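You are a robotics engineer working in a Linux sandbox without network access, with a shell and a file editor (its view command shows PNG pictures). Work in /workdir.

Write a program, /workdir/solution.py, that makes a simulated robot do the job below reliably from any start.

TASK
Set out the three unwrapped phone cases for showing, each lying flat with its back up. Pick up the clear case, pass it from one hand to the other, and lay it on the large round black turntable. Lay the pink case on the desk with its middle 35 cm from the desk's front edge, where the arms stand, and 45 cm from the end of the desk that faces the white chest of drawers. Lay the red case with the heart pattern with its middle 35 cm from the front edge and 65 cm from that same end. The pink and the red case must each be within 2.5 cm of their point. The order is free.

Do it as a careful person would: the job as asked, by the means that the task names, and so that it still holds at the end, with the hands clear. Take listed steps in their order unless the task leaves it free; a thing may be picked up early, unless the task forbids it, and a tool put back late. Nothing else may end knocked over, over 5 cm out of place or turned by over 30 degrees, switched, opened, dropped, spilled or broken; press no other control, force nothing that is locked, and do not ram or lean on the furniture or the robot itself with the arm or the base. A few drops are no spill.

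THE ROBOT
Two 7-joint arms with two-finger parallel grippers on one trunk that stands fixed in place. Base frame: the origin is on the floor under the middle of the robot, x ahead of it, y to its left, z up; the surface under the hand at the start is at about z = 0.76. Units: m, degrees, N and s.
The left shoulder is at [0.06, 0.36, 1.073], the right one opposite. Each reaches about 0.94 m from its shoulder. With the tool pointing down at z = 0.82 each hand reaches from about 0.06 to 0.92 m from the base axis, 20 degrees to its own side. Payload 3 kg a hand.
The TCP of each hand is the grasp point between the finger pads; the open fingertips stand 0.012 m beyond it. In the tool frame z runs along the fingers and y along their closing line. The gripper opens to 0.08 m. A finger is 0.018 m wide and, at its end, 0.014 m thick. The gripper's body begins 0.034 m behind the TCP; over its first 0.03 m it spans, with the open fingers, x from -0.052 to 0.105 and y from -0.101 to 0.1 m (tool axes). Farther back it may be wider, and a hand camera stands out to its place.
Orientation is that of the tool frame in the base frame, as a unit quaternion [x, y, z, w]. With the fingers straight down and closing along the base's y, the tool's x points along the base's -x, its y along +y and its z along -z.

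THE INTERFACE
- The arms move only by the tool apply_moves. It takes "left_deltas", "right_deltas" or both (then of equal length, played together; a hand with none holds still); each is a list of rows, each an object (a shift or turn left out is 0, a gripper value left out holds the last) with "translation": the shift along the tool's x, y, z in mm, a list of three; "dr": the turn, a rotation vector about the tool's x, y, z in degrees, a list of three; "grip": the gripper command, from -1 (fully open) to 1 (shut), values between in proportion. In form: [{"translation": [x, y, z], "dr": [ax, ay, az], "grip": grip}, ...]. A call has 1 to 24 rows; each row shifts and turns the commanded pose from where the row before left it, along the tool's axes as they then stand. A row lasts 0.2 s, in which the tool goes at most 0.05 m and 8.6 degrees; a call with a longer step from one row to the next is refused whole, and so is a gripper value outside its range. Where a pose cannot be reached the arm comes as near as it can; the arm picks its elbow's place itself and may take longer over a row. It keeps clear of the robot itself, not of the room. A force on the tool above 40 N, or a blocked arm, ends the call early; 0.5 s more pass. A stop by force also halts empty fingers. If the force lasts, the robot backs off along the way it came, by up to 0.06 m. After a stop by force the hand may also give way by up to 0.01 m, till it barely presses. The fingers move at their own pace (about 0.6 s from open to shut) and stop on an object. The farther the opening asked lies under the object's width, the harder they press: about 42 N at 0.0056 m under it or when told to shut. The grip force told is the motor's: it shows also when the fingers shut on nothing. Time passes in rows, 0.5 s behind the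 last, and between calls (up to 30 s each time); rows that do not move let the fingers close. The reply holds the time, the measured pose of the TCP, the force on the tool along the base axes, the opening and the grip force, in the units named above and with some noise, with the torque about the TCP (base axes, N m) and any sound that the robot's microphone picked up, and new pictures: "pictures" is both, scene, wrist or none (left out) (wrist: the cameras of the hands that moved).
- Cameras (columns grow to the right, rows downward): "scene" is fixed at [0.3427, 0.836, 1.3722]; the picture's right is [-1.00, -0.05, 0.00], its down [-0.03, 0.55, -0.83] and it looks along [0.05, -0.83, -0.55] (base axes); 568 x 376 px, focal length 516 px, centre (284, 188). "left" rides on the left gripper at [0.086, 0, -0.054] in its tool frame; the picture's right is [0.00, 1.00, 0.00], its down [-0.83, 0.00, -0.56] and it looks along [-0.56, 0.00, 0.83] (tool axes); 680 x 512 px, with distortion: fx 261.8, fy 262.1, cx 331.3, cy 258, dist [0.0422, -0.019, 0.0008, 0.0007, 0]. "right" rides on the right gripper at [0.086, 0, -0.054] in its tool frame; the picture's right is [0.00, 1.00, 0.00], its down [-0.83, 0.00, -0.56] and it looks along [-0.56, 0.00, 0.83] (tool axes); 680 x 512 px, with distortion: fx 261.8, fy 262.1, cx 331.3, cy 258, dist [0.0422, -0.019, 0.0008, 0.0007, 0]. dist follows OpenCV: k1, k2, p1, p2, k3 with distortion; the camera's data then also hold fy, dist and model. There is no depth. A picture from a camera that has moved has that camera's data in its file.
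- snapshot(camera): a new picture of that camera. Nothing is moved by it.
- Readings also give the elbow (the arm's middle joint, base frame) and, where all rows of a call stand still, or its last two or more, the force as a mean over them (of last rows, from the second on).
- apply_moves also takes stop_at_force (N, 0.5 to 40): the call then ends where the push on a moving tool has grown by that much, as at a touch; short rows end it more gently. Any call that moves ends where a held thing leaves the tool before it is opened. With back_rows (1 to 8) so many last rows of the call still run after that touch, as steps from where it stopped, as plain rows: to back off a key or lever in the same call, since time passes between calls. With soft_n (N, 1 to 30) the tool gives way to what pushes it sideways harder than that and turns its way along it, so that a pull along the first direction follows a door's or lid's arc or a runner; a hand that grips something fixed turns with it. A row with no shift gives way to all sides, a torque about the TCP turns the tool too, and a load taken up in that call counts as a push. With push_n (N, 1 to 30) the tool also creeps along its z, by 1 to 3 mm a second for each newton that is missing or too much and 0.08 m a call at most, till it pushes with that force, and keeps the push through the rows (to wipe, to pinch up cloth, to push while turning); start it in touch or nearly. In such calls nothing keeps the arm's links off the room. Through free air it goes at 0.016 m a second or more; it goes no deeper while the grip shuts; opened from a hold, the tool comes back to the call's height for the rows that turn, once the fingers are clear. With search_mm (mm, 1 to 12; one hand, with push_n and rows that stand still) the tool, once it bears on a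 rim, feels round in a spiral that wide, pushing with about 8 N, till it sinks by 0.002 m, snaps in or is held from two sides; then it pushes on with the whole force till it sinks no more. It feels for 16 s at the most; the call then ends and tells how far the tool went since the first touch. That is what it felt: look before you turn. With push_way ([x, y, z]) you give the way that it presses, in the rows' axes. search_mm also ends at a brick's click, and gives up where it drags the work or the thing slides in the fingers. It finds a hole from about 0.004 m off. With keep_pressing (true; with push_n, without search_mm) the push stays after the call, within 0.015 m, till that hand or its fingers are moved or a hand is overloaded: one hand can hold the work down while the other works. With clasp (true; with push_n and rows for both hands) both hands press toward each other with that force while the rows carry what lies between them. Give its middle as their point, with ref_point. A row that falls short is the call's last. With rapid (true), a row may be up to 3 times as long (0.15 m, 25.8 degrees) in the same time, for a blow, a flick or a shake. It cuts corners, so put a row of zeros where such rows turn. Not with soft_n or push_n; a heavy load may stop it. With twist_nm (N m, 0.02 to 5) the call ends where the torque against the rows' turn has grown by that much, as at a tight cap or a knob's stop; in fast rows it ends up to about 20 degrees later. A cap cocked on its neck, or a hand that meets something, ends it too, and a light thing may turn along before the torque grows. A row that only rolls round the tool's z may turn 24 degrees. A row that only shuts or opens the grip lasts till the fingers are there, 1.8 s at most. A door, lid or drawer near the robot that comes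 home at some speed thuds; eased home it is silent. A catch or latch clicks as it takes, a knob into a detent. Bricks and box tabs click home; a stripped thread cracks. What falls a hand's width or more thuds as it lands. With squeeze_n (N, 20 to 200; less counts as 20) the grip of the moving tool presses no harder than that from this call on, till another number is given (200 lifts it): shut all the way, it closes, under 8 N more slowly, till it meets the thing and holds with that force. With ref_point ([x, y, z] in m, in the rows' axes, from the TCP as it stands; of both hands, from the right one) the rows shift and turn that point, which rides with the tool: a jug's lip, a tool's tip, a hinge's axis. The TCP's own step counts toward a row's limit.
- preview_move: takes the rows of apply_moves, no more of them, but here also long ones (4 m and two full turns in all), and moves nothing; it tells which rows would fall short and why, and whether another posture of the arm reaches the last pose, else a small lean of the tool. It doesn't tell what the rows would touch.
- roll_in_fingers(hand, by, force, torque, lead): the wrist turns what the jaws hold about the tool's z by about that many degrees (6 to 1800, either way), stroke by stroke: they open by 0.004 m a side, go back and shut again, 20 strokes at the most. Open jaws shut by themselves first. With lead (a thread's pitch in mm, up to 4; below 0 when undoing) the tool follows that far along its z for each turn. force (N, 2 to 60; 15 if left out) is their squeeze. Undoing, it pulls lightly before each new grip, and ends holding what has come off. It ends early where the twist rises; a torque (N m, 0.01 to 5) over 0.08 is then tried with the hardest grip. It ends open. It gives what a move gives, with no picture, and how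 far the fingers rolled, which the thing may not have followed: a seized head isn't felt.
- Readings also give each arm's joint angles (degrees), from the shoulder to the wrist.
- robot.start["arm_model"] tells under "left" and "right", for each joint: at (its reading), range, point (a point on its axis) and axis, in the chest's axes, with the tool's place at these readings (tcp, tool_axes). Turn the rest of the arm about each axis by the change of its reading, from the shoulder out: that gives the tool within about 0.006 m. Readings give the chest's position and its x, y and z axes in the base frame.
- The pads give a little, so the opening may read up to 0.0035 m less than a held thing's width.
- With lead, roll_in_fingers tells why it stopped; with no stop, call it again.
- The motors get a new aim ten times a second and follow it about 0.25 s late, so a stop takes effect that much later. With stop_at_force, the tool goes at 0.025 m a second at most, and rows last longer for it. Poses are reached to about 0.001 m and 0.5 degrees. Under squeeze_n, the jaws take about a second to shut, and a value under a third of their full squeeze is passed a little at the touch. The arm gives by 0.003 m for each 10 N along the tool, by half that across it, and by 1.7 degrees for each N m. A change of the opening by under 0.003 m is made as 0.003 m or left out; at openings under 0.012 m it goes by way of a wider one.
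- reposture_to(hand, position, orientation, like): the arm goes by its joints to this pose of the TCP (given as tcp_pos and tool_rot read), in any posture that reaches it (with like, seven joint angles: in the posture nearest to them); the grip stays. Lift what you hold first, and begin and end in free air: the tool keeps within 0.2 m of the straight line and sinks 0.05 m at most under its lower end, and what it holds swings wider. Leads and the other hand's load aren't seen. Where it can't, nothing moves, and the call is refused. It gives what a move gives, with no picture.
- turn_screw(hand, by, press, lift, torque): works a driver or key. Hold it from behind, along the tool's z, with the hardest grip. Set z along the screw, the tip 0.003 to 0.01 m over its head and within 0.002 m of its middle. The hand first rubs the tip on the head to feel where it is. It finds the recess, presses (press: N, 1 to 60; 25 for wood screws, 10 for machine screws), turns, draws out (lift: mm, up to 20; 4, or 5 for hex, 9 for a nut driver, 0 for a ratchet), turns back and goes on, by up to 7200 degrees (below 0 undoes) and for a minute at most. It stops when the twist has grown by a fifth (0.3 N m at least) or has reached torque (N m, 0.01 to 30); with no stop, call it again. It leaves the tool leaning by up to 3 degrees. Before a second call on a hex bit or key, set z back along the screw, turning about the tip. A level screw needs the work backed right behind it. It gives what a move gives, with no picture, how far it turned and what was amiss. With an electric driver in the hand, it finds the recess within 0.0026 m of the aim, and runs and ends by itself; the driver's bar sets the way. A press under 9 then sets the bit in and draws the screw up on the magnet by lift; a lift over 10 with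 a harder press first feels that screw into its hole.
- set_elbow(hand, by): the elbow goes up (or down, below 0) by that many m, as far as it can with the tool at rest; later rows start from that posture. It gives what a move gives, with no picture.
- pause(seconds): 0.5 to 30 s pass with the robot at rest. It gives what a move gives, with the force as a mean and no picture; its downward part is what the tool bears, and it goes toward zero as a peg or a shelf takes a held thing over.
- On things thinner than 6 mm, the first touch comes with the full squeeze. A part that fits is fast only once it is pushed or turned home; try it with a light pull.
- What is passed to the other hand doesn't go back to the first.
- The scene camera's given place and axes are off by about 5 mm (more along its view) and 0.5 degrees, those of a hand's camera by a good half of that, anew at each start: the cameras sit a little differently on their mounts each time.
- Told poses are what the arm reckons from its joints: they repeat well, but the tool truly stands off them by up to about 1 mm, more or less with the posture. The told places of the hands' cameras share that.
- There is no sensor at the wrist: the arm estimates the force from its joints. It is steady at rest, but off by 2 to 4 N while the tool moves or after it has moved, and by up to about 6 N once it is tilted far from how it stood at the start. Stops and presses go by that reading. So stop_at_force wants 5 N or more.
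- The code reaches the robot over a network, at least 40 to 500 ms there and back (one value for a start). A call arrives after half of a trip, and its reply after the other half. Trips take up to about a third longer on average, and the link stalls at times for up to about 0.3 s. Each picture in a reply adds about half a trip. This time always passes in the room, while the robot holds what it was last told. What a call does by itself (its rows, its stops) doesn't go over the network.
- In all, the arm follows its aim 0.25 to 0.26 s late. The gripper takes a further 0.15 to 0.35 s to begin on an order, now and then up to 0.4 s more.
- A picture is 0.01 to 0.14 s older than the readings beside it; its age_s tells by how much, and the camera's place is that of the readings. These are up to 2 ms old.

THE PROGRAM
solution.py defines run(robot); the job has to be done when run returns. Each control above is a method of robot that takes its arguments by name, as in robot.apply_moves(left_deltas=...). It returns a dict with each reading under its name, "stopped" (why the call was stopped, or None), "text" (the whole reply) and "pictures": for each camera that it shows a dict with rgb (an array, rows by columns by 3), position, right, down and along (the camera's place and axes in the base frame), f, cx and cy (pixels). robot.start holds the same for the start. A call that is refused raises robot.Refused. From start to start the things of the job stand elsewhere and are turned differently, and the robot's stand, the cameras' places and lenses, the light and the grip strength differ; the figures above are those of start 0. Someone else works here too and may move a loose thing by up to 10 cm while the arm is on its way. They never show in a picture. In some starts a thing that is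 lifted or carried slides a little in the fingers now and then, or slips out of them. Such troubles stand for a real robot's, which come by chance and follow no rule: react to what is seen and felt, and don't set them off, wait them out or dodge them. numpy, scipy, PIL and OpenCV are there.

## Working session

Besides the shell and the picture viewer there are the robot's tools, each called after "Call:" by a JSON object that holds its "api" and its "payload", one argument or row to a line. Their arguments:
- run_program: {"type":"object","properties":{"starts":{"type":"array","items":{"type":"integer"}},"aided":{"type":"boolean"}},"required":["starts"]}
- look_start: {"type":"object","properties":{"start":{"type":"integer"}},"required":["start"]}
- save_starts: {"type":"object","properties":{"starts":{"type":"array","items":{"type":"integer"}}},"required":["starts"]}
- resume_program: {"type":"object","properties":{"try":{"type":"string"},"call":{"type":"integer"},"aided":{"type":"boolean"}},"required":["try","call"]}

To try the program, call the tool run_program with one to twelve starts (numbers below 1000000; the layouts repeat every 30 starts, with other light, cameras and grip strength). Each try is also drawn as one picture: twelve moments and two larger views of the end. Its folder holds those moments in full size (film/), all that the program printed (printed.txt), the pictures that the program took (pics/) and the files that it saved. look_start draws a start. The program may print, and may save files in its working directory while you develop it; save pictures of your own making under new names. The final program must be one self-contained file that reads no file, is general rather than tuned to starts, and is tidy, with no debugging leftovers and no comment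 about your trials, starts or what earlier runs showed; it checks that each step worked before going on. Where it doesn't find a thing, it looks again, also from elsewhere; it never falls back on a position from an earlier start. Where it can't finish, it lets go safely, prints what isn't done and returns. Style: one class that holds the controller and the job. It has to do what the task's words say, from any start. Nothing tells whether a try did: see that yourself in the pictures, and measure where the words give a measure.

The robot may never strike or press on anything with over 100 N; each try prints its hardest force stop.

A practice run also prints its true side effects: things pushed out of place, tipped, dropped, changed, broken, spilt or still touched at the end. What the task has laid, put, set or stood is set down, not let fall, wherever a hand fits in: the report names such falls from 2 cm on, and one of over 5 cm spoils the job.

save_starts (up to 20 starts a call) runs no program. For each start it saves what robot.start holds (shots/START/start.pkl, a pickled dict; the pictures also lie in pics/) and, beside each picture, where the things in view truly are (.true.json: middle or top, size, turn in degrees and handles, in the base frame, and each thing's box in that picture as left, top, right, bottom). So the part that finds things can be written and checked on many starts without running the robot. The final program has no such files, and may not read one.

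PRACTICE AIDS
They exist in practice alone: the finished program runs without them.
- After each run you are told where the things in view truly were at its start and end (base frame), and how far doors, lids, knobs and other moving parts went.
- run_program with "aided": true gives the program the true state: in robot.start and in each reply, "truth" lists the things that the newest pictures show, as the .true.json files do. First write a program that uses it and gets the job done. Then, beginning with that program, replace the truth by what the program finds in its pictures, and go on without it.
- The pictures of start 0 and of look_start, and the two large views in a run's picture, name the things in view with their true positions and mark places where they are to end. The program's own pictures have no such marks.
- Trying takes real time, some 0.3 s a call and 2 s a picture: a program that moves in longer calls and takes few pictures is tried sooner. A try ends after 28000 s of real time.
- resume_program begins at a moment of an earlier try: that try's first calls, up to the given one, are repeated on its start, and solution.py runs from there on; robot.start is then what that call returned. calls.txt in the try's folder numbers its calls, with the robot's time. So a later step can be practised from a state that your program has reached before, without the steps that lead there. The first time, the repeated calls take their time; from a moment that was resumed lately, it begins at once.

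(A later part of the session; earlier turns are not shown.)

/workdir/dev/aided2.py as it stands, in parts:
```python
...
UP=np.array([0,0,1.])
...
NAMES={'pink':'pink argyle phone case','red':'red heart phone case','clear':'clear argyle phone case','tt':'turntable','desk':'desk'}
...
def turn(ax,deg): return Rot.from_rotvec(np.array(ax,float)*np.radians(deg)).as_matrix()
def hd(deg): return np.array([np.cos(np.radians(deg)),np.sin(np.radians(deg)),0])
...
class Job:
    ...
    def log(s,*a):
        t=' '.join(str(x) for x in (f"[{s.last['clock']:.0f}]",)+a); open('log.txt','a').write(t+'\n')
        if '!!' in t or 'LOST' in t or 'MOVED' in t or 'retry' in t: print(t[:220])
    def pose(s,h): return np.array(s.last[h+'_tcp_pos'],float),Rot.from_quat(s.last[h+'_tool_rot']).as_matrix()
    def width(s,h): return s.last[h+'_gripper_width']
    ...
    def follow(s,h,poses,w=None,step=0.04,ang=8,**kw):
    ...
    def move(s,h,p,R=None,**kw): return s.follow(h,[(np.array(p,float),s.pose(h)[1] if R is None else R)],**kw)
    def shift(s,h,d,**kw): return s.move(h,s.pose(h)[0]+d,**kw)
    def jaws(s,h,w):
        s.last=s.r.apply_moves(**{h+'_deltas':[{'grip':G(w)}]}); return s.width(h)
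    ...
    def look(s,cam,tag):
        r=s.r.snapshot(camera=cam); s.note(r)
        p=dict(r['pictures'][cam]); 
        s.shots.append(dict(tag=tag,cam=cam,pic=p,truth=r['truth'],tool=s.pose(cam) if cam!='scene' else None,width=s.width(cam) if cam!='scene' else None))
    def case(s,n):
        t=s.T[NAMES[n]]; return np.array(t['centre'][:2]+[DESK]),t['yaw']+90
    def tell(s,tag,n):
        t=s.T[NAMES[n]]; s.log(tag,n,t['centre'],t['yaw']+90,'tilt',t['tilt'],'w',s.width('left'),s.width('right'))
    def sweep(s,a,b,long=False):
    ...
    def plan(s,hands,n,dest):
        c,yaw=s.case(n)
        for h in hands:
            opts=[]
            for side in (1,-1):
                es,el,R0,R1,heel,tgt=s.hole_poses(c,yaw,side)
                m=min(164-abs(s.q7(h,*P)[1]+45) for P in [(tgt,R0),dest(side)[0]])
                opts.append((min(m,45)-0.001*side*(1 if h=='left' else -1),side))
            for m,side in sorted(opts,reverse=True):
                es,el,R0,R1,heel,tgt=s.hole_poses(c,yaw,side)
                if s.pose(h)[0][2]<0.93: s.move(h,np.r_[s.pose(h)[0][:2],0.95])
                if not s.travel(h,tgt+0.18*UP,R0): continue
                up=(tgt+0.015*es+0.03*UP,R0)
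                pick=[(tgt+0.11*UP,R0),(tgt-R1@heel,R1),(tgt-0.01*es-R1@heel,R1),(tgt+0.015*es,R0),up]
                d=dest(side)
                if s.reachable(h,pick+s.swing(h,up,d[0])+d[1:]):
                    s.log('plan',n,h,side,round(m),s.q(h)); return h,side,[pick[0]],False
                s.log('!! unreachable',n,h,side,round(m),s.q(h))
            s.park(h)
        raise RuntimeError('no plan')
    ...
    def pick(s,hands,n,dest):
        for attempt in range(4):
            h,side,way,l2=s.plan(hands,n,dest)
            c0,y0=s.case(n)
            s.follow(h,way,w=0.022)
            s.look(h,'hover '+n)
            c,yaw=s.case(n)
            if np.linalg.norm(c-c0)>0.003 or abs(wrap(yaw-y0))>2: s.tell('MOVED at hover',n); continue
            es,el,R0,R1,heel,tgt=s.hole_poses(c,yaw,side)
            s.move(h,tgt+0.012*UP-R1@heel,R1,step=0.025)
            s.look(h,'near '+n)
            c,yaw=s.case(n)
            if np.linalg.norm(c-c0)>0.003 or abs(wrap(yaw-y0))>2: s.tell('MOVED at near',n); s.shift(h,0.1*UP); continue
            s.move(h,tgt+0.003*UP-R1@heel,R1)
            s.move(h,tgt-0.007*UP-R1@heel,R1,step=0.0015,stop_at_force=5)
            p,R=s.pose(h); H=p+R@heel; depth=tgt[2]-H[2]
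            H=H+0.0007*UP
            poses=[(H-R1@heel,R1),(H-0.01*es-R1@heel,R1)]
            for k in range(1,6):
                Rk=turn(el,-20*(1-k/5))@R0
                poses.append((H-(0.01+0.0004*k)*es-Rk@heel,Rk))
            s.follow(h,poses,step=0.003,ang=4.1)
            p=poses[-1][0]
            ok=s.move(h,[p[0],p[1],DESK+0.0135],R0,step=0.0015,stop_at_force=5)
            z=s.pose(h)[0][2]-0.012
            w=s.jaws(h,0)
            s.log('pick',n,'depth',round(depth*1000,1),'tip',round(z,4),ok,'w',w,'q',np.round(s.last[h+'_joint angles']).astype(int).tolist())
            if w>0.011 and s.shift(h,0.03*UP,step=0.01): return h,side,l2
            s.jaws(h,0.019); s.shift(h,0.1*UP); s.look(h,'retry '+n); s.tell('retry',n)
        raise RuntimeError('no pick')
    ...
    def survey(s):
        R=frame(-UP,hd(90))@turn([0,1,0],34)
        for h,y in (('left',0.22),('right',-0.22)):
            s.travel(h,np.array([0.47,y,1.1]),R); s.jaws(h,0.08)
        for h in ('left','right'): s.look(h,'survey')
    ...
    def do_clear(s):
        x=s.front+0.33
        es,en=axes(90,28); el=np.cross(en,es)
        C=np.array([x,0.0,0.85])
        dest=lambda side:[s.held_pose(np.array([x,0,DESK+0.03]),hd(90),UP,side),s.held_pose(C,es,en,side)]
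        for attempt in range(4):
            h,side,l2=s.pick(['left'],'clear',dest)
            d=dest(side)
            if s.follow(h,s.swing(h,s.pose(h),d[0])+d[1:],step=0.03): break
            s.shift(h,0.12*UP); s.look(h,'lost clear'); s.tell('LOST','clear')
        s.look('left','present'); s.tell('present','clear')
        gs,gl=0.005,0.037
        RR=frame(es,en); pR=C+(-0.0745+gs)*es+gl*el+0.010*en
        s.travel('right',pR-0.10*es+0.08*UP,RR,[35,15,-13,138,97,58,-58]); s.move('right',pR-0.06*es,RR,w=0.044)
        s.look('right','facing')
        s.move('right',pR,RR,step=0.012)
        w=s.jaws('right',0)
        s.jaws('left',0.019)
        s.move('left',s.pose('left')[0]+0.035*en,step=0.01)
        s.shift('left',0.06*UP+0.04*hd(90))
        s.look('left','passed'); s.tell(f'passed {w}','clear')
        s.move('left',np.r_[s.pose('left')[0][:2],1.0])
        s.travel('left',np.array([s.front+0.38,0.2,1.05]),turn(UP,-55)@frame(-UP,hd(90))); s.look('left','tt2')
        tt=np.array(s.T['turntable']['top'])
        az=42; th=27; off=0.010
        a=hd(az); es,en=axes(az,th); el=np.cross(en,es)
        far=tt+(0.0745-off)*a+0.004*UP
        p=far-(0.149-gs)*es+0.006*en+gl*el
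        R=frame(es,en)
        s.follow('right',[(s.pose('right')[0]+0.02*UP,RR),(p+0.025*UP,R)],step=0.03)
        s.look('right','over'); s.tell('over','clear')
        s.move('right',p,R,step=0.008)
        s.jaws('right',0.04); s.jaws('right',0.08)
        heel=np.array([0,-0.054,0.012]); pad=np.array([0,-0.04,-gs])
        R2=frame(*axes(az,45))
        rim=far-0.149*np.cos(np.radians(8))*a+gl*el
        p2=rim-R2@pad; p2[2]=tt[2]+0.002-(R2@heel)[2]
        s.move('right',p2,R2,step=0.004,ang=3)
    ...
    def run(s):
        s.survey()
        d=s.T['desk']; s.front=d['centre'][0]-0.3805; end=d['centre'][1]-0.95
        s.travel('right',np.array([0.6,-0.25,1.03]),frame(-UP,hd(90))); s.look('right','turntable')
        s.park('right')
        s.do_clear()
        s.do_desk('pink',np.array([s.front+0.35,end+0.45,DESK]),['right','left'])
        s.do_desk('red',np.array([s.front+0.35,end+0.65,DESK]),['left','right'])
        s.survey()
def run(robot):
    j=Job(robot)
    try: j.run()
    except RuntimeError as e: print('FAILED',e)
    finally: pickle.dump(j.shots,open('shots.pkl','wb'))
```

View /workdir/dev/o.png

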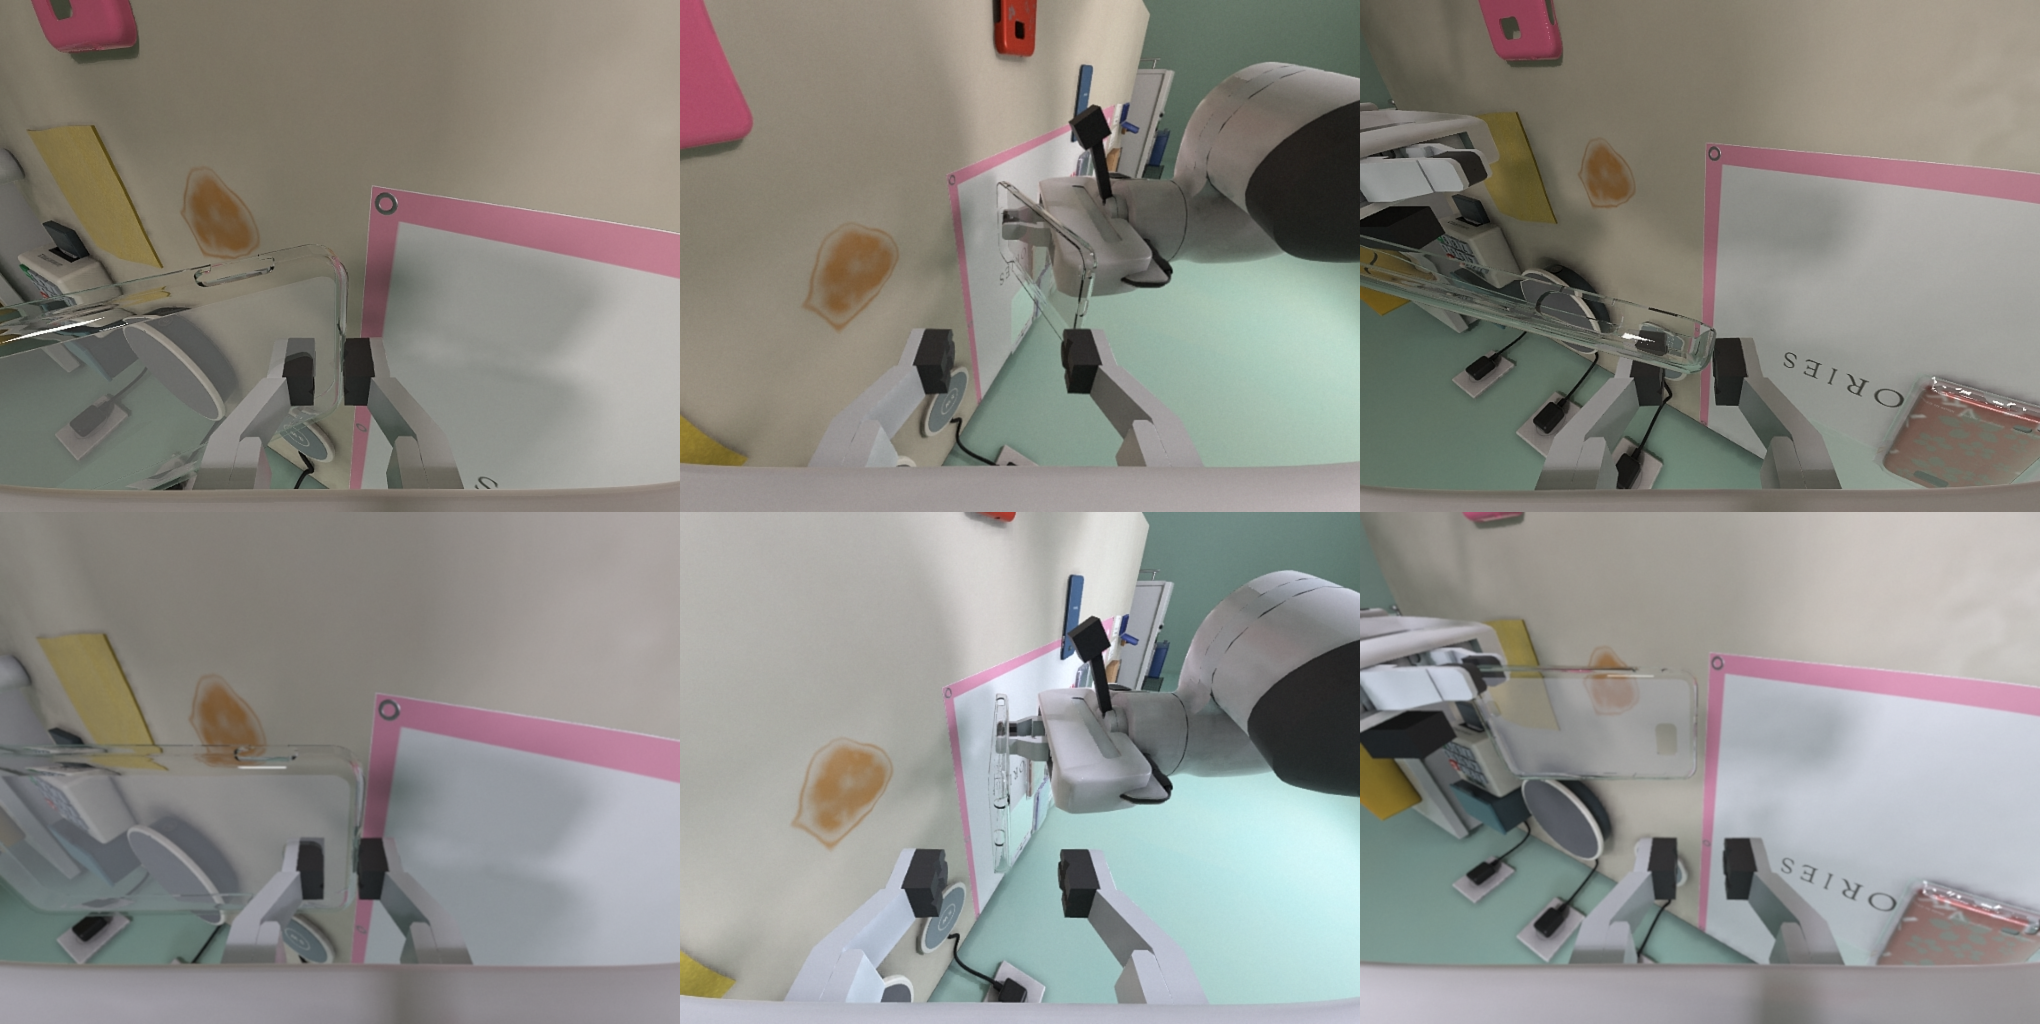

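```bash
cd /workdir && cat > dev/x1.py <<'E'
def run(robot):
    s=Job(robot); h='left'
    def T(tag):
        s.look(h,tag); t=s.T[NAMES['clear']]
        print(tag,round(s.last['clock'],1),t['centre'],t['yaw'],'tilt',t['tilt'],'w',s.width(h),'f',s.last['left_grasp_force'],s.last['stopped'])
    MODE
    T('shut')
    s.shift(h,0.03*UP,step=0.01); T('lift')
    for k in range(4):
        s.shift(h,np.array([0.03,-0.015,0]),step=0.02); T('carry')
    p,R=s.pose(h); s.move(h,p,turn([-1,0,0],0)@turn([0,1,0],28)@R); T('tilt')
    for k in range(2):
        s.last=s.r.pause(seconds=5); T('wait')
E
mk(){ python3 - "$1" "$2" <<'E'
import sys
a=open('/workdir/dev/aided2.py').read(); a=a[:a.index('def run(robot):')]
open('/workdir/solution.py','w').write(a+open(sys.argv[1]).read().replace('MODE',sys.argv[2]))
E
}
declare -f mk > dev/mk.sh
mk dev/x1.py "s.jaws(h,0)"
```

```text
(no output)
```

Call:
{"api": "resume_program", "payload": {
  "try": "014_start4",
  "call": 19,
  "aided": true
}}

```text
start 4: the program ran to its end; ended at 44 s after 18 calls; force stops 0; side effects: case clear is still touched; picture: runs/015_start4/film.png
truly, at the start (base frame, m): clear argyle phone case middle [0.33, 0.094, 0.766], turned -90.0 degrees; turntable top [0.76, -0.195, 0.799], turned -90.0 degrees; pink argyle phone case middle [0.348, -0.133, 0.766], turned -90.0 degrees; right side of the desk top [0.59, -0.05, 0.76], turned -90.0 degrees; red heart phone case middle [0.302, 0.197, 0.766], turned -90.0 degrees; desk middle [0.571, 0.45, 0.38], turned -90.0 degrees; turntable power key middle [0.682, -0.195, 0.776], slid to -0.0 (shut 0.0, open 0.002); printer 7 key middle [0.666, -0.358, 0.813], slid to -0.0 (shut 0.0, open 0.002); printer 4 key middle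 [0.691, -0.358, 0.813], slid to -0.0 (shut 0.0, open 0.002); turntable platter middle [0.76, -0.195, 0.796], turned to -0.0 degrees (shut 0.0, open 360.0); spray pump middle [0.525, -0.435, 0.891], slid to -0.0 (shut 0.0, open 0.006); microfibre cloth middle [0.544, -0.252, 0.761], its own corners [[0.468, -0.186, 0.761], [0.479, -0.324, 0.761], [0.616, -0.317, 0.761], [0.605, -0.18, 0.761]], 100% lying open; printer 1 key middle [0.716, -0.358, 0.813], slid to -0.0 (shut 0.0, open 0.002); printer 8 key middle [0.666, -0.386, 0.813], slid to -0.0 (shut 0.0, open 0.002); printer 5 key middle [0.691, -0.386, 0.813], slid to -0.0 (shut 0.0, open 0.002); display turntable middle [0.76, -0.195, 0.775], turned -90.0 degrees
truly, at the end (base frame, m): clear argyle phone case middle [0.464, 0.032, 0.848], turned -90.0 degrees; turntable top [0.76, -0.195, 0.799], turned -90.0 degrees; pink argyle phone case middle [0.348, -0.133, 0.766], turned -90.0 degrees; right side of the desk top [0.59, -0.05, 0.76], turned -90.0 degrees; red heart phone case middle [0.302, 0.197, 0.766], turned -90.0 degrees; desk middle [0.571, 0.45, 0.38], turned -90.0 degrees; spray pump middle [0.525, -0.435, 0.891], slid to -0.0 (shut 0.0, open 0.006); screen cleaner spray middle [0.525, -0.435, 0.819], turned -90.0 degrees; turntable power key middle [0.682, -0.195, 0.776], slid to -0.0 (shut 0.0, open 0.002); microfibre cloth middle [0.544, -0.252, 0.761], its own corners [[0.468, -0.186, 0.761], [0.479, -0.324, 0.761], [0.616, -0.317, 0.761], [0.605, -0.18, 0.761]], 100% lying open; wireless charging pad middle [0.8, -0.02, 0.764], turned -90.0 degrees; printer 9 key middle [0.666, -0.414, 0.813], slid to -0.0 (shut 0.0, open 0.002); printer print key middle [0.666, -0.442, 0.813], slid to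 -0.0 (shut 0.0, open 0.002); printer 8 key middle [0.666, -0.386, 0.813], slid to -0.0 (shut 0.0, open 0.002); printer 7 key middle [0.666, -0.358, 0.813], slid to -0.0 (shut 0.0, open 0.002); printer 6 key middle [0.691, -0.414, 0.813], slid to -0.0 (shut 0.0, open 0.002)
truly, parts that move: turntable power key slides from 0 (shut) to 2 (open) mm: -0 at the start, -0 to -0 on the way, -0 at the end; printer 7 key slides from 0 (shut) to 2 (open) mm: -0 at the start, -0 to -0 on the way, -0 at the end; printer 4 key slides from 0 (shut) to 2 (open) mm: -0 at the start, -0 to -0 on the way, -0 at the end; turntable platter turns from 0 (shut) to 360 (open) degrees: -0 at the start, -0 to -0 on the way, -0 at the end; spray pump slides from 0 (shut) to 6 (open) mm: -0 at the start, -0 to -0 on the way, -0 at the end; printer 1 key slides from 0 (shut) to 2 (open) mm: -0 at the start, -0 to -0 on the way, -0 at the end; printer 8 key slides from 0 (shut) to 2 (open) mm: -0 at the start, -0 to -0 on the way, -0 at the end; printer 5 key slides from 0 (shut) to 2 (open) mm: -0 at the start, -0 to -0 on the way, -0 at the end
shut 23.9 [0.325, 0.093, 0.769] -90.0 tilt 2 w 0.0133 f 38.4 None
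lift 25.6 [0.325, 0.093, 0.798] -90.0 tilt 3 w 0.0133 f 38.8 None
carry 26.8 [0.356, 0.077, 0.799] -90.0 tilt 3 w 0.0133 f 38.4 None
carry 28.1 [0.385, 0.062, 0.798] -90.0 tilt 3 w 0.0133 f 38.7 None
carry 29.3 [0.415, 0.047, 0.799] -90.0 tilt 3 w 0.0133 f 38.6 None
carry 30.5 [0.446, 0.032, 0.799] -90.0 tilt 3 w 0.0133 f 38.9 None
tilt 32.3 [0.464, 0.032, 0.848] -90.0 tilt 51 w 0.0109 f 39.1 None
wait 38.2 [0.464, 0.032, 0.848] -90.0 tilt 51 w 0.0109 f 39.2 None
wait 44.1 [0.464, 0.032, 0.848] -90.0 tilt 51 w 0.0109 f 38.9 None
```

```bash
cd /workdir && . dev/mk.sh && mk dev/x1.py "s.jaws(h,0.0118)"
```

```text
(no output)
```

Call:
{"api": "resume_program", "payload": {
  "try": "014_start4",
  "call": 19,
  "aided": true
}}

```text
start 4: the program ran to its end; ended at 44 s after 18 calls; force stops 0; side effects: case clear is still touched; picture: runs/016_start4/film.png
truly, at the start (base frame, m): clear argyle phone case middle [0.33, 0.094, 0.766], turned -90.0 degrees; turntable top [0.76, -0.195, 0.799], turned -90.0 degrees; pink argyle phone case middle [0.348, -0.133, 0.766], turned -90.0 degrees; right side of the desk top [0.59, -0.05, 0.76], turned -90.0 degrees; red heart phone case middle [0.302, 0.197, 0.766], turned -90.0 degrees; desk middle [0.571, 0.45, 0.38], turned -90.0 degrees; turntable power key middle [0.682, -0.195, 0.776], slid to -0.0 (shut 0.0, open 0.002); printer 7 key middle [0.666, -0.358, 0.813], slid to -0.0 (shut 0.0, open 0.002); printer 4 key middle [0.691, -0.358, 0.813], slid to -0.0 (shut 0.0, open 0.002); turntable platter middle [0.76, -0.195, 0.796], turned to -0.0 degrees (shut 0.0, open 360.0); spray pump middle [0.525, -0.435, 0.891], slid to -0.0 (shut 0.0, open 0.006); microfibre cloth middle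 [0.544, -0.252, 0.761], its own corners [[0.468, -0.186, 0.761], [0.479, -0.324, 0.761], [0.616, -0.317, 0.761], [0.605, -0.18, 0.761]], 100% lying open; printer 1 key middle [0.716, -0.358, 0.813], slid to -0.0 (shut 0.0, open 0.002); printer 8 key middle [0.666, -0.386, 0.813], slid to -0.0 (shut 0.0, open 0.002); printer 5 key middle [0.691, -0.386, 0.813], slid to -0.0 (shut 0.0, open 0.002); display turntable middle [0.76, -0.195, 0.775], turned -90.0 degrees
truly, at the end (base frame, m): clear argyle phone case middle [0.449, 0.033, 0.829], turned -90.0 degrees; turntable top [0.76, -0.195, 0.799], turned -90.0 degrees; pink argyle phone case middle [0.348, -0.133, 0.766], turned -90.0 degrees; right side of the desk top [0.59, -0.05, 0.76], turned -90.0 degrees; red heart phone case middle [0.302, 0.197, 0.766], turned -90.0 degrees; desk middle [0.571, 0.45, 0.38], turned -90.0 degrees; spray pump middle [0.525, -0.435, 0.891], slid to -0.0 (shut 0.0, open 0.006); screen cleaner spray middle [0.525, -0.435, 0.819], turned -90.0 degrees; turntable power key middle [0.682, -0.195, 0.776], slid to -0.0 (shut 0.0, open 0.002); microfibre cloth middle [0.544, -0.252, 0.761], its own corners [[0.468, -0.186, 0.761], [0.479, -0.324, 0.761], [0.616, -0.317, 0.761], [0.605, -0.18, 0.761]], 100% lying open; wireless charging pad middle [0.8, -0.02, 0.764], turned -90.0 degrees; printer 9 key middle [0.666, -0.414, 0.813], slid to -0.0 (shut 0.0, open 0.002); printer print key middle [0.666, -0.442, 0.813], slid to -0.0 (shut 0.0, open 0.002); printer 8 key middle [0.666, -0.386, 0.813], slid to -0.0 (shut 0.0, open 0.002); printer 7 key middle [0.666, -0.358, 0.813], slid to -0.0 (shut 0.0, open 0.002); printer 6 key middle [0.691, -0.414, 0.813], slid to -0.0 (shut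 0.0, open 0.002)
truly, parts that move: turntable power key slides from 0 (shut) to 2 (open) mm: -0 at the start, -0 to -0 on the way, -0 at the end; printer 7 key slides from 0 (shut) to 2 (open) mm: -0 at the start, -0 to -0 on the way, -0 at the end; printer 4 key slides from 0 (shut) to 2 (open) mm: -0 at the start, -0 to -0 on the way, -0 at the end; turntable platter turns from 0 (shut) to 360 (open) degrees: -0 at the start, -0 to -0 on the way, -0 at the end; spray pump slides from 0 (shut) to 6 (open) mm: -0 at the start, -0 to -0 on the way, -0 at the end; printer 1 key slides from 0 (shut) to 2 (open) mm: -0 at the start, -0 to -0 on the way, -0 at the end; printer 8 key slides from 0 (shut) to 2 (open) mm: -0 at the start, -0 to -0 on the way, -0 at the end; printer 5 key slides from 0 (shut) to 2 (open) mm: -0 at the start, -0 to -0 on the way, -0 at the end
shut 23.9 [0.326, 0.092, 0.766] -90.0 tilt 0 w 0.0136 f 19.3 None
lift 25.6 [0.325, 0.093, 0.796] -90.0 tilt 0 w 0.0136 f 19.0 None
carry 26.8 [0.355, 0.077, 0.795] -90.0 tilt 0 w 0.0136 f 18.7 None
carry 28.1 [0.386, 0.062, 0.795] -90.0 tilt 0 w 0.0136 f 19.2 None
carry 29.3 [0.416, 0.047, 0.796] -90.0 tilt 0 w 0.0136 f 19.2 None
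carry 30.5 [0.445, 0.032, 0.796] -90.0 tilt 0 w 0.0136 f 19.1 None
tilt 32.3 [0.449, 0.033, 0.828] -90.0 tilt 28 w 0.0136 f 18.6 None
wait 38.2 [0.449, 0.033, 0.829] -90.0 tilt 28 w 0.0136 f 19.1 None
wait 44.0 [0.449, 0.033, 0.829] -90.0 tilt 28 w 0.0136 f 18.3 None
```

```bash
cd /workdir && python3 - <<'E'
s=open('/workdir/dev/aided2.py').read()
s=s.replace('''        c,yaw=s.case(n)
        for h in hands:
            opts=[]''','''        c,yaw=s.case(n)
        if len(hands)>1:
            w=c-0.025*hd(yaw); own=hands[0]
            if np.hypot(w[0]-0.06,w[1]-(0.36 if own=='left' else -0.36))<0.34: hands=hands[::-1]
        for h in hands:
            opts=[]''')
s=s.replace('''            s.move(h,tgt+0.012*UP-R1@heel,R1,step=0.025)
''','''            s.move(h,tgt+0.045*UP-R0@heel,R0,step=0.025)
            s.move(h,tgt+0.045*UP-R1@heel,R1,ang=4)
            s.move(h,tgt+0.012*UP-R1@heel,R1,step=0.012)
''')
s=s.replace("            w=s.jaws(h,0)\n            s.log('pick'","            w=s.jaws(h,0.0118)\n            s.log('pick'")
s=s.replace("if w>0.011 and s.shift","if w>0.0128 and s.shift")
s=s.replace("C=np.array([x,0.0,0.85])","C=np.array([x,0.0,0.83])")
s=s.replace("        s.jaws('left',0.019)\n        s.move('left',s.pose('left')[0]+0.035*en","        if w<0.009: raise RuntimeError('pass missed')\n        s.jaws('left',0.019)\n        s.move('left',s.pose('left')[0]+0.035*en")
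s=s.replace("s.follow('right',[(s.pose('right')[0]+0.02*UP,RR),(p+0.025*UP,R)],step=0.03)","s.follow('right',[(s.pose('right')[0]+0.02*UP,RR),(p+0.015*UP,R)],step=0.03)")
s=s.replace("'w',s.width('left'),s.width('right'))","'w',s.width('left'),s.width('right'),'f',s.last['left_grasp_force'],s.last['right_grasp_force'])")
s=s.replace("s.survey()\ndef run","s.survey()\n        for n in ('clear','pink','red'): s.tell('END',n)\ndef run")
s=s.replace("        s.do_clear()\n","        try: s.do_clear()\n        except RuntimeError as e: print('FAILED',e); return\n")
open('/workdir/dev/aided3.py','w').write(s)
E
cp dev/aided3.py solution.py
```

```text
(no output)
```

Call:
{"api": "run_program", "payload": {
  "starts": [11,12,13,14,15,16,17,18,19,20,21,22],
  "aided": true
}}

```text
start 11: the program ran to its end; ended at 144 s after 114 calls; force stops 0; side effects: none; picture: runs/017_start11/film.png
truly, at the start (base frame, m): clear argyle phone case middle [0.416, 0.064, 0.766], turned 80.0 degrees; turntable top [0.81, -0.195, 0.799], turned -90.0 degrees; pink argyle phone case middle [0.385, -0.071, 0.766], turned -90.0 degrees; right side of the desk top [0.64, -0.05, 0.76], turned -90.0 degrees; red heart phone case middle [0.456, 0.183, 0.766], turned -90.0 degrees; desk middle [0.621, 0.45, 0.38], turned -90.0 degrees; spray pump middle [0.575, -0.435, 0.891], slid to -0.0 (shut 0.0, open 0.006); microfibre cloth middle [0.594, -0.252, 0.761], its own corners [[0.518, -0.186, 0.761], [0.529, -0.324, 0.761], [0.666, -0.317, 0.761], [0.655, -0.18, 0.761]], 100% lying open; printer 7 key middle [0.716, -0.358, 0.813], slid to -0.0 (shut 0.0, open 0.002); turntable power key middle [0.732, -0.195, 0.776], slid to -0.0 (shut 0.0, open 0.002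); printer 4 key middle [0.741, -0.358, 0.813], slid to -0.0 (shut 0.0, open 0.002); volume up key middle [0.543, 0.471, 0.764], slid to -0.0 (shut 0.0, open 0.001); volume down key middle [0.531, 0.471, 0.764], slid to -0.0 (shut 0.0, open 0.001); printer 8 key middle [0.716, -0.386, 0.813], slid to -0.0 (shut 0.0, open 0.002); screen cleaner spray middle [0.575, -0.435, 0.819], turned -90.0 degrees; red flower phone case middle [0.766, 0.308, 0.767], turned -84.0 degrees
truly, at the end (base frame, m): clear argyle phone case middle [0.811, -0.194, 0.805], turned -50.0 degrees; turntable top [0.81, -0.195, 0.799], turned -90.0 degrees; pink argyle phone case middle [0.588, -0.051, 0.766], turned -90.0 degrees; right side of the desk top [0.64, -0.05, 0.76], turned -90.0 degrees; red heart phone case middle [0.588, 0.152, 0.766], turned -90.0 degrees; desk middle [0.621, 0.45, 0.38], turned -90.0 degrees; spray pump middle [0.575, -0.435, 0.891], slid to -0.0 (shut 0.0, open 0.006); microfibre cloth middle [0.594, -0.252, 0.761], its own corners [[0.518, -0.186, 0.761], [0.529, -0.324, 0.761], [0.666, -0.317, 0.761], [0.655, -0.18, 0.761]], 100% lying open; screen cleaner spray middle [0.575, -0.435, 0.819], turned -90.0 degrees; printer 7 key middle [0.716, -0.358, 0.813], slid to -0.0 (shut 0.0, open 0.002); printer 8 key middle [0.716, -0.386, 0.813], slid to -0.0 (shut 0.0, open 0.002); turntable power key middle [0.732, -0.195, 0.776], slid to -0.0 (shut 0.0, open 0.002); printer 4 key middle [0.741, -0.358, 0.813], slid to -0.0 (shut 0.0, open 0.002); printer 9 key middle [0.716, -0.414, 0.813], slid to -0.0 (shut 0.0, open 0.002); printer 5 key middle [0.741, -0.386, 0.813], slid to -0.0 (shut 0.0, open 0.002); printer 1 key middle [0.766, -0.358, 0.813], slid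 to -0.0 (shut 0.0, open 0.002)
truly, parts that move: spray pump slides from 0 (shut) to 6 (open) mm: -0 at the start, -0 to -0 on the way, -0 at the end; printer 7 key slides from 0 (shut) to 2 (open) mm: -0 at the start, -0 to -0 on the way, -0 at the end; turntable power key slides from 0 (shut) to 2 (open) mm: -0 at the start, -0 to -0 on the way, -0 at the end; printer 4 key slides from 0 (shut) to 2 (open) mm: -0 at the start, -0 to -0 on the way, -0 at the end; volume up key slides from 0 (shut) to 1 (open) mm: -0 at the start, -0 to -0 on the way, -0 at the end; volume down key slides from 0 (shut) to 1 (open) mm: -0 at the start, -0 to -0 on the way, -0 at the end; printer 8 key slides from 0 (shut) to 2 (open) mm: -0 at the start, -0 to -0 on the way, -0 at the end; printer 1 key slides from 0 (shut) to 2 (open) mm: -0 at the start, -0 to -0 on the way, -0 at the end
[106] MOVED at near red [0.521, 0.162, 0.766] 0.0 tilt 0 w 0.0223 0.0188 f 0.1 0.0

start 12: the program ran to its end; ended at 143 s after 104 calls; force stops 1, the hardest at 40 N; side effects: none; picture: runs/017_start12/film.png
truly, at the start (base frame, m): clear argyle phone case middle [0.323, 0.028, 0.766], turned 11.0 degrees; turntable top [0.76, -0.245, 0.799], turned -90.0 degrees; pink argyle phone case middle [0.304, -0.125, 0.766], turned -90.0 degrees; right side of the desk top [0.59, -0.1, 0.76], turned -90.0 degrees; red heart phone case middle [0.311, 0.224, 0.766], turned -90.0 degrees; desk middle [0.571, 0.4, 0.38], turned -90.0 degrees; turntable power key middle [0.682, -0.245, 0.776], slid to -0.0 (shut 0.0, open 0.002); printer 7 key middle [0.666, -0.408, 0.813], slid to -0.0 (shut 0.0, open 0.002); microfibre cloth middle [0.544, -0.302, 0.761], its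 own corners [[0.468, -0.236, 0.761], [0.479, -0.374, 0.761], [0.616, -0.367, 0.761], [0.605, -0.23, 0.761]], 100% lying open; spray pump middle [0.525, -0.485, 0.891], slid to -0.0 (shut 0.0, open 0.006); printer 4 key middle [0.691, -0.408, 0.813], slid to -0.0 (shut 0.0, open 0.002); turntable platter middle [0.76, -0.245, 0.796], turned to -0.0 degrees (shut 0.0, open 360.0); printer 8 key middle [0.666, -0.436, 0.813], slid to -0.0 (shut 0.0, open 0.002); printer 1 key middle [0.716, -0.408, 0.813], slid to -0.0 (shut 0.0, open 0.002); printer 5 key middle [0.691, -0.436, 0.813], slid to -0.0 (shut 0.0, open 0.002); display turntable middle [0.76, -0.245, 0.775], turned -90.0 degrees
truly, at the end (base frame, m): clear argyle phone case middle [0.757, -0.249, 0.805], turned -49.0 degrees; turntable top [0.76, -0.245, 0.799], turned -90.0 degrees; pink argyle phone case middle [0.538, -0.101, 0.766], turned -90.0 degrees; right side of the desk top [0.59, -0.1, 0.76], turned -90.0 degrees; red heart phone case middle [0.539, 0.099, 0.766], turned -89.0 degrees; desk middle [0.571, 0.4, 0.38], turned -90.0 degrees; spray pump middle [0.525, -0.485, 0.891], slid to -0.0 (shut 0.0, open 0.006); microfibre cloth middle [0.544, -0.302, 0.761], its own corners [[0.468, -0.236, 0.761], [0.479, -0.374, 0.761], [0.616, -0.367, 0.761], [0.605, -0.23, 0.761]], 100% lying open; turntable power key middle [0.682, -0.245, 0.776], slid to -0.0 (shut 0.0, open 0.002); screen cleaner spray middle [0.525, -0.485, 0.819], turned -90.0 degrees; printer 7 key middle [0.666, -0.408, 0.813], slid to -0.0 (shut 0.0, open 0.002); printer 4 key middle [0.691, -0.408, 0.813], slid to -0.0 (shut 0.0, open 0.002); printer 8 key middle [0.666, -0.436, 0.813], slid to -0.0 (shut 0.0, open 0.002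); red flower phone case middle [0.716, 0.258, 0.767], turned -84.0 degrees; red flower case bag middle [0.713, 0.257, 0.767]; turntable platter middle [0.76, -0.245, 0.796], turned to 0.0 degrees (shut 0.0, open 360.0)
truly, parts that move: turntable power key slides from 0 (shut) to 2 (open) mm: -0 at the start, -0 to -0 on the way, -0 at the end; printer 7 key slides from 0 (shut) to 2 (open) mm: -0 at the start, -0 to -0 on the way, -0 at the end; spray pump slides from 0 (shut) to 6 (open) mm: -0 at the start, -0 to -0 on the way, -0 at the end; printer 4 key slides from 0 (shut) to 2 (open) mm: -0 at the start, -0 to -0 on the way, -0 at the end; turntable platter turns from 0 (shut) to 360 (open) degrees: -0 at the start, -0 to -0 on the way, 0 at the end; printer 8 key slides from 0 (shut) to 2 (open) mm: -0 at the start, -0 to -0 on the way, -0 at the end; printer 1 key slides from 0 (shut) to 2 (open) mm: -0 at the start, -0 to -0 on the way, -0 at the end; printer 5 key slides from 0 (shut) to 2 (open) mm: -0 at the start, -0 to -0 on the way, -0 at the end
[26] !! left [0.316  0.091  0.7728] err [-0.2 -0.1 -0.7] 0.0 F [0.5, -1.0, 0.1] q [39, 16, 4, 159, -12, 6, 67] w 0.0216 stopped in row 6 (left hand): the force on the tool passed its limit at 40 N (the readings are from

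start 13: the program ran to its end; ended at 158 s after 114 calls; force stops 0; side effects: none; picture: runs/017_start13/film.png
truly, at the start (base frame, m): clear argyle phone case middle [0.299, -0.03, 0.766], turned -90.0 degrees; turntable top [0.76, -0.195, 0.799], turned -90.0 degrees; pink argyle phone case middle [0.245, -0.15, 0.766], turned -90.0 degrees; right side of the desk top [0.59, -0.05, 0.76], turned -90.0 degrees; red heart phone case middle [0.272, 0.203, 0.766], turned -90.0 degrees; desk middle [0.57, 0.45, 0.38], turned -90.0 degrees; printer 7 key middle [0.666, -0.358, 0.813], slid to -0.0 (shut 0.0, open 0.002); spray pump middle [0.525, -0.435, 0.891], slid to -0.0 (shut 0.0, open 0.006); printer 4 key middle [0.691, -0.358, 0.813], slid to -0.0 (shut 0.0, open 0.002); printer 8 key middle [0.666, -0.386, 0.813], slid to -0.0 (shut 0.0, open 0.002); microfibre cloth middle [0.544, -0.252, 0.761], its own corners [[0.468, -0.186, 0.761], [0.479, -0.323, 0.761], [0.616, -0.317, 0.761], [0.605, -0.18, 0.761]], 100% lying open; printer 5 key middle [0.691, -0.386, 0.813], slid to -0.0 (shut 0.0, open 0.002); printer 1 key middle [0.716, -0.358, 0.813], slid to -0.0 (shut 0.0, open 0.002); printer 9 key middle [0.666, -0.414, 0.813], slid to -0.0 (shut 0.0, open 0.002); printer 2 key middle [0.716, -0.386, 0.813], slid to -0.0 (shut 0.0, open 0.002); screen cleaner spray middle [0.525, -0.435, 0.819], turned -90.0 degrees
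truly, at the end (base frame, m): clear argyle phone case middle [0.758, -0.196, 0.805], turned -50.0 degrees; turntable top [0.76, -0.195, 0.799], turned -90.0 degrees; pink argyle phone case middle [0.538, -0.051, 0.766], turned -90.0 degrees; right side of the desk top [0.59, -0.05, 0.76], turned -90.0 degrees; red heart phone case middle [0.538, 0.149, 0.766], turned -90.0 degrees; desk middle [0.57, 0.45, 0.38], turned -90.0 degrees; spray pump middle [0.525, -0.435, 0.891], slid to -0.0 (shut 0.0, open 0.006); microfibre cloth middle [0.544, -0.252, 0.761], its own corners [[0.468, -0.186, 0.761], [0.479, -0.323, 0.761], [0.616, -0.317, 0.761], [0.605, -0.18, 0.761]], 100% lying open; screen cleaner spray middle [0.525, -0.435, 0.819], turned -90.0 degrees; printer 7 key middle [0.666, -0.358, 0.813], slid to -0.0 (shut 0.0, open 0.002); phone middle [0.419, 0.4, 0.765], turned -90.0 degrees; printer 8 key middle [0.666, -0.386, 0.813], slid to -0.0 (shut 0.0, open 0.002); printer 4 key middle [0.691, -0.358, 0.813], slid to -0.0 (shut 0.0, open 0.002); turntable power key middle [0.682, -0.195, 0.776], slid to -0.0 (shut 0.0, open 0.002); printer 9 key middle [0.666, -0.414, 0.813], slid to -0.0 (shut 0.0, open 0.002); printer 5 key middle [0.691, -0.386, 0.813], slid to -0.0 (shut 0.0, open 0.002)
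truly, parts that move: printer 7 key slides from 0 (shut) to 2 (open) mm: -0 at the start, -0 to -0 on the way, -0 at the end; spray pump slides from 0 (shut) to 6 (open) mm: -0 at the start, -0 to -0 on the way, -0 at the end; printer 4 key slides from 0 (shut) to 2 (open) mm: -0 at the start, -0 to -0 on the way, -0 at the end; printer 8 key slides from 0 (shut) to 2 (open) mm: -0 at the start, -0 to -0 on the way, -0 at the end; printer 5 key slides from 0 (shut) to 2 (open) mm: -0 at the start, -0 to -0 on the way, -0 at the end; printer 1 key slides from 0 (shut) to 2 (open) mm: -0 at the start, -0 to -0 on the way, -0 at the end; printer 9 key slides from 0 (shut) to 2 (open) mm: -0 at the start, -0 to -0 on the way, -0 at the end; printer 2 key slides from 0 (shut) to 2 (open) mm: -0 at the start, -0 to -0 on the way, -0 at the end
[82] MOVED at near pink [0.273, -0.103, 0.766] -1.0 tilt 0 w 0.0224 0.0799 f 0.1 0.1

start 14: the program ran to its end; ended at 216 s after 131 calls; force stops 1, the hardest at 40 N; side effects: none; picture: runs/017_start14/film.png
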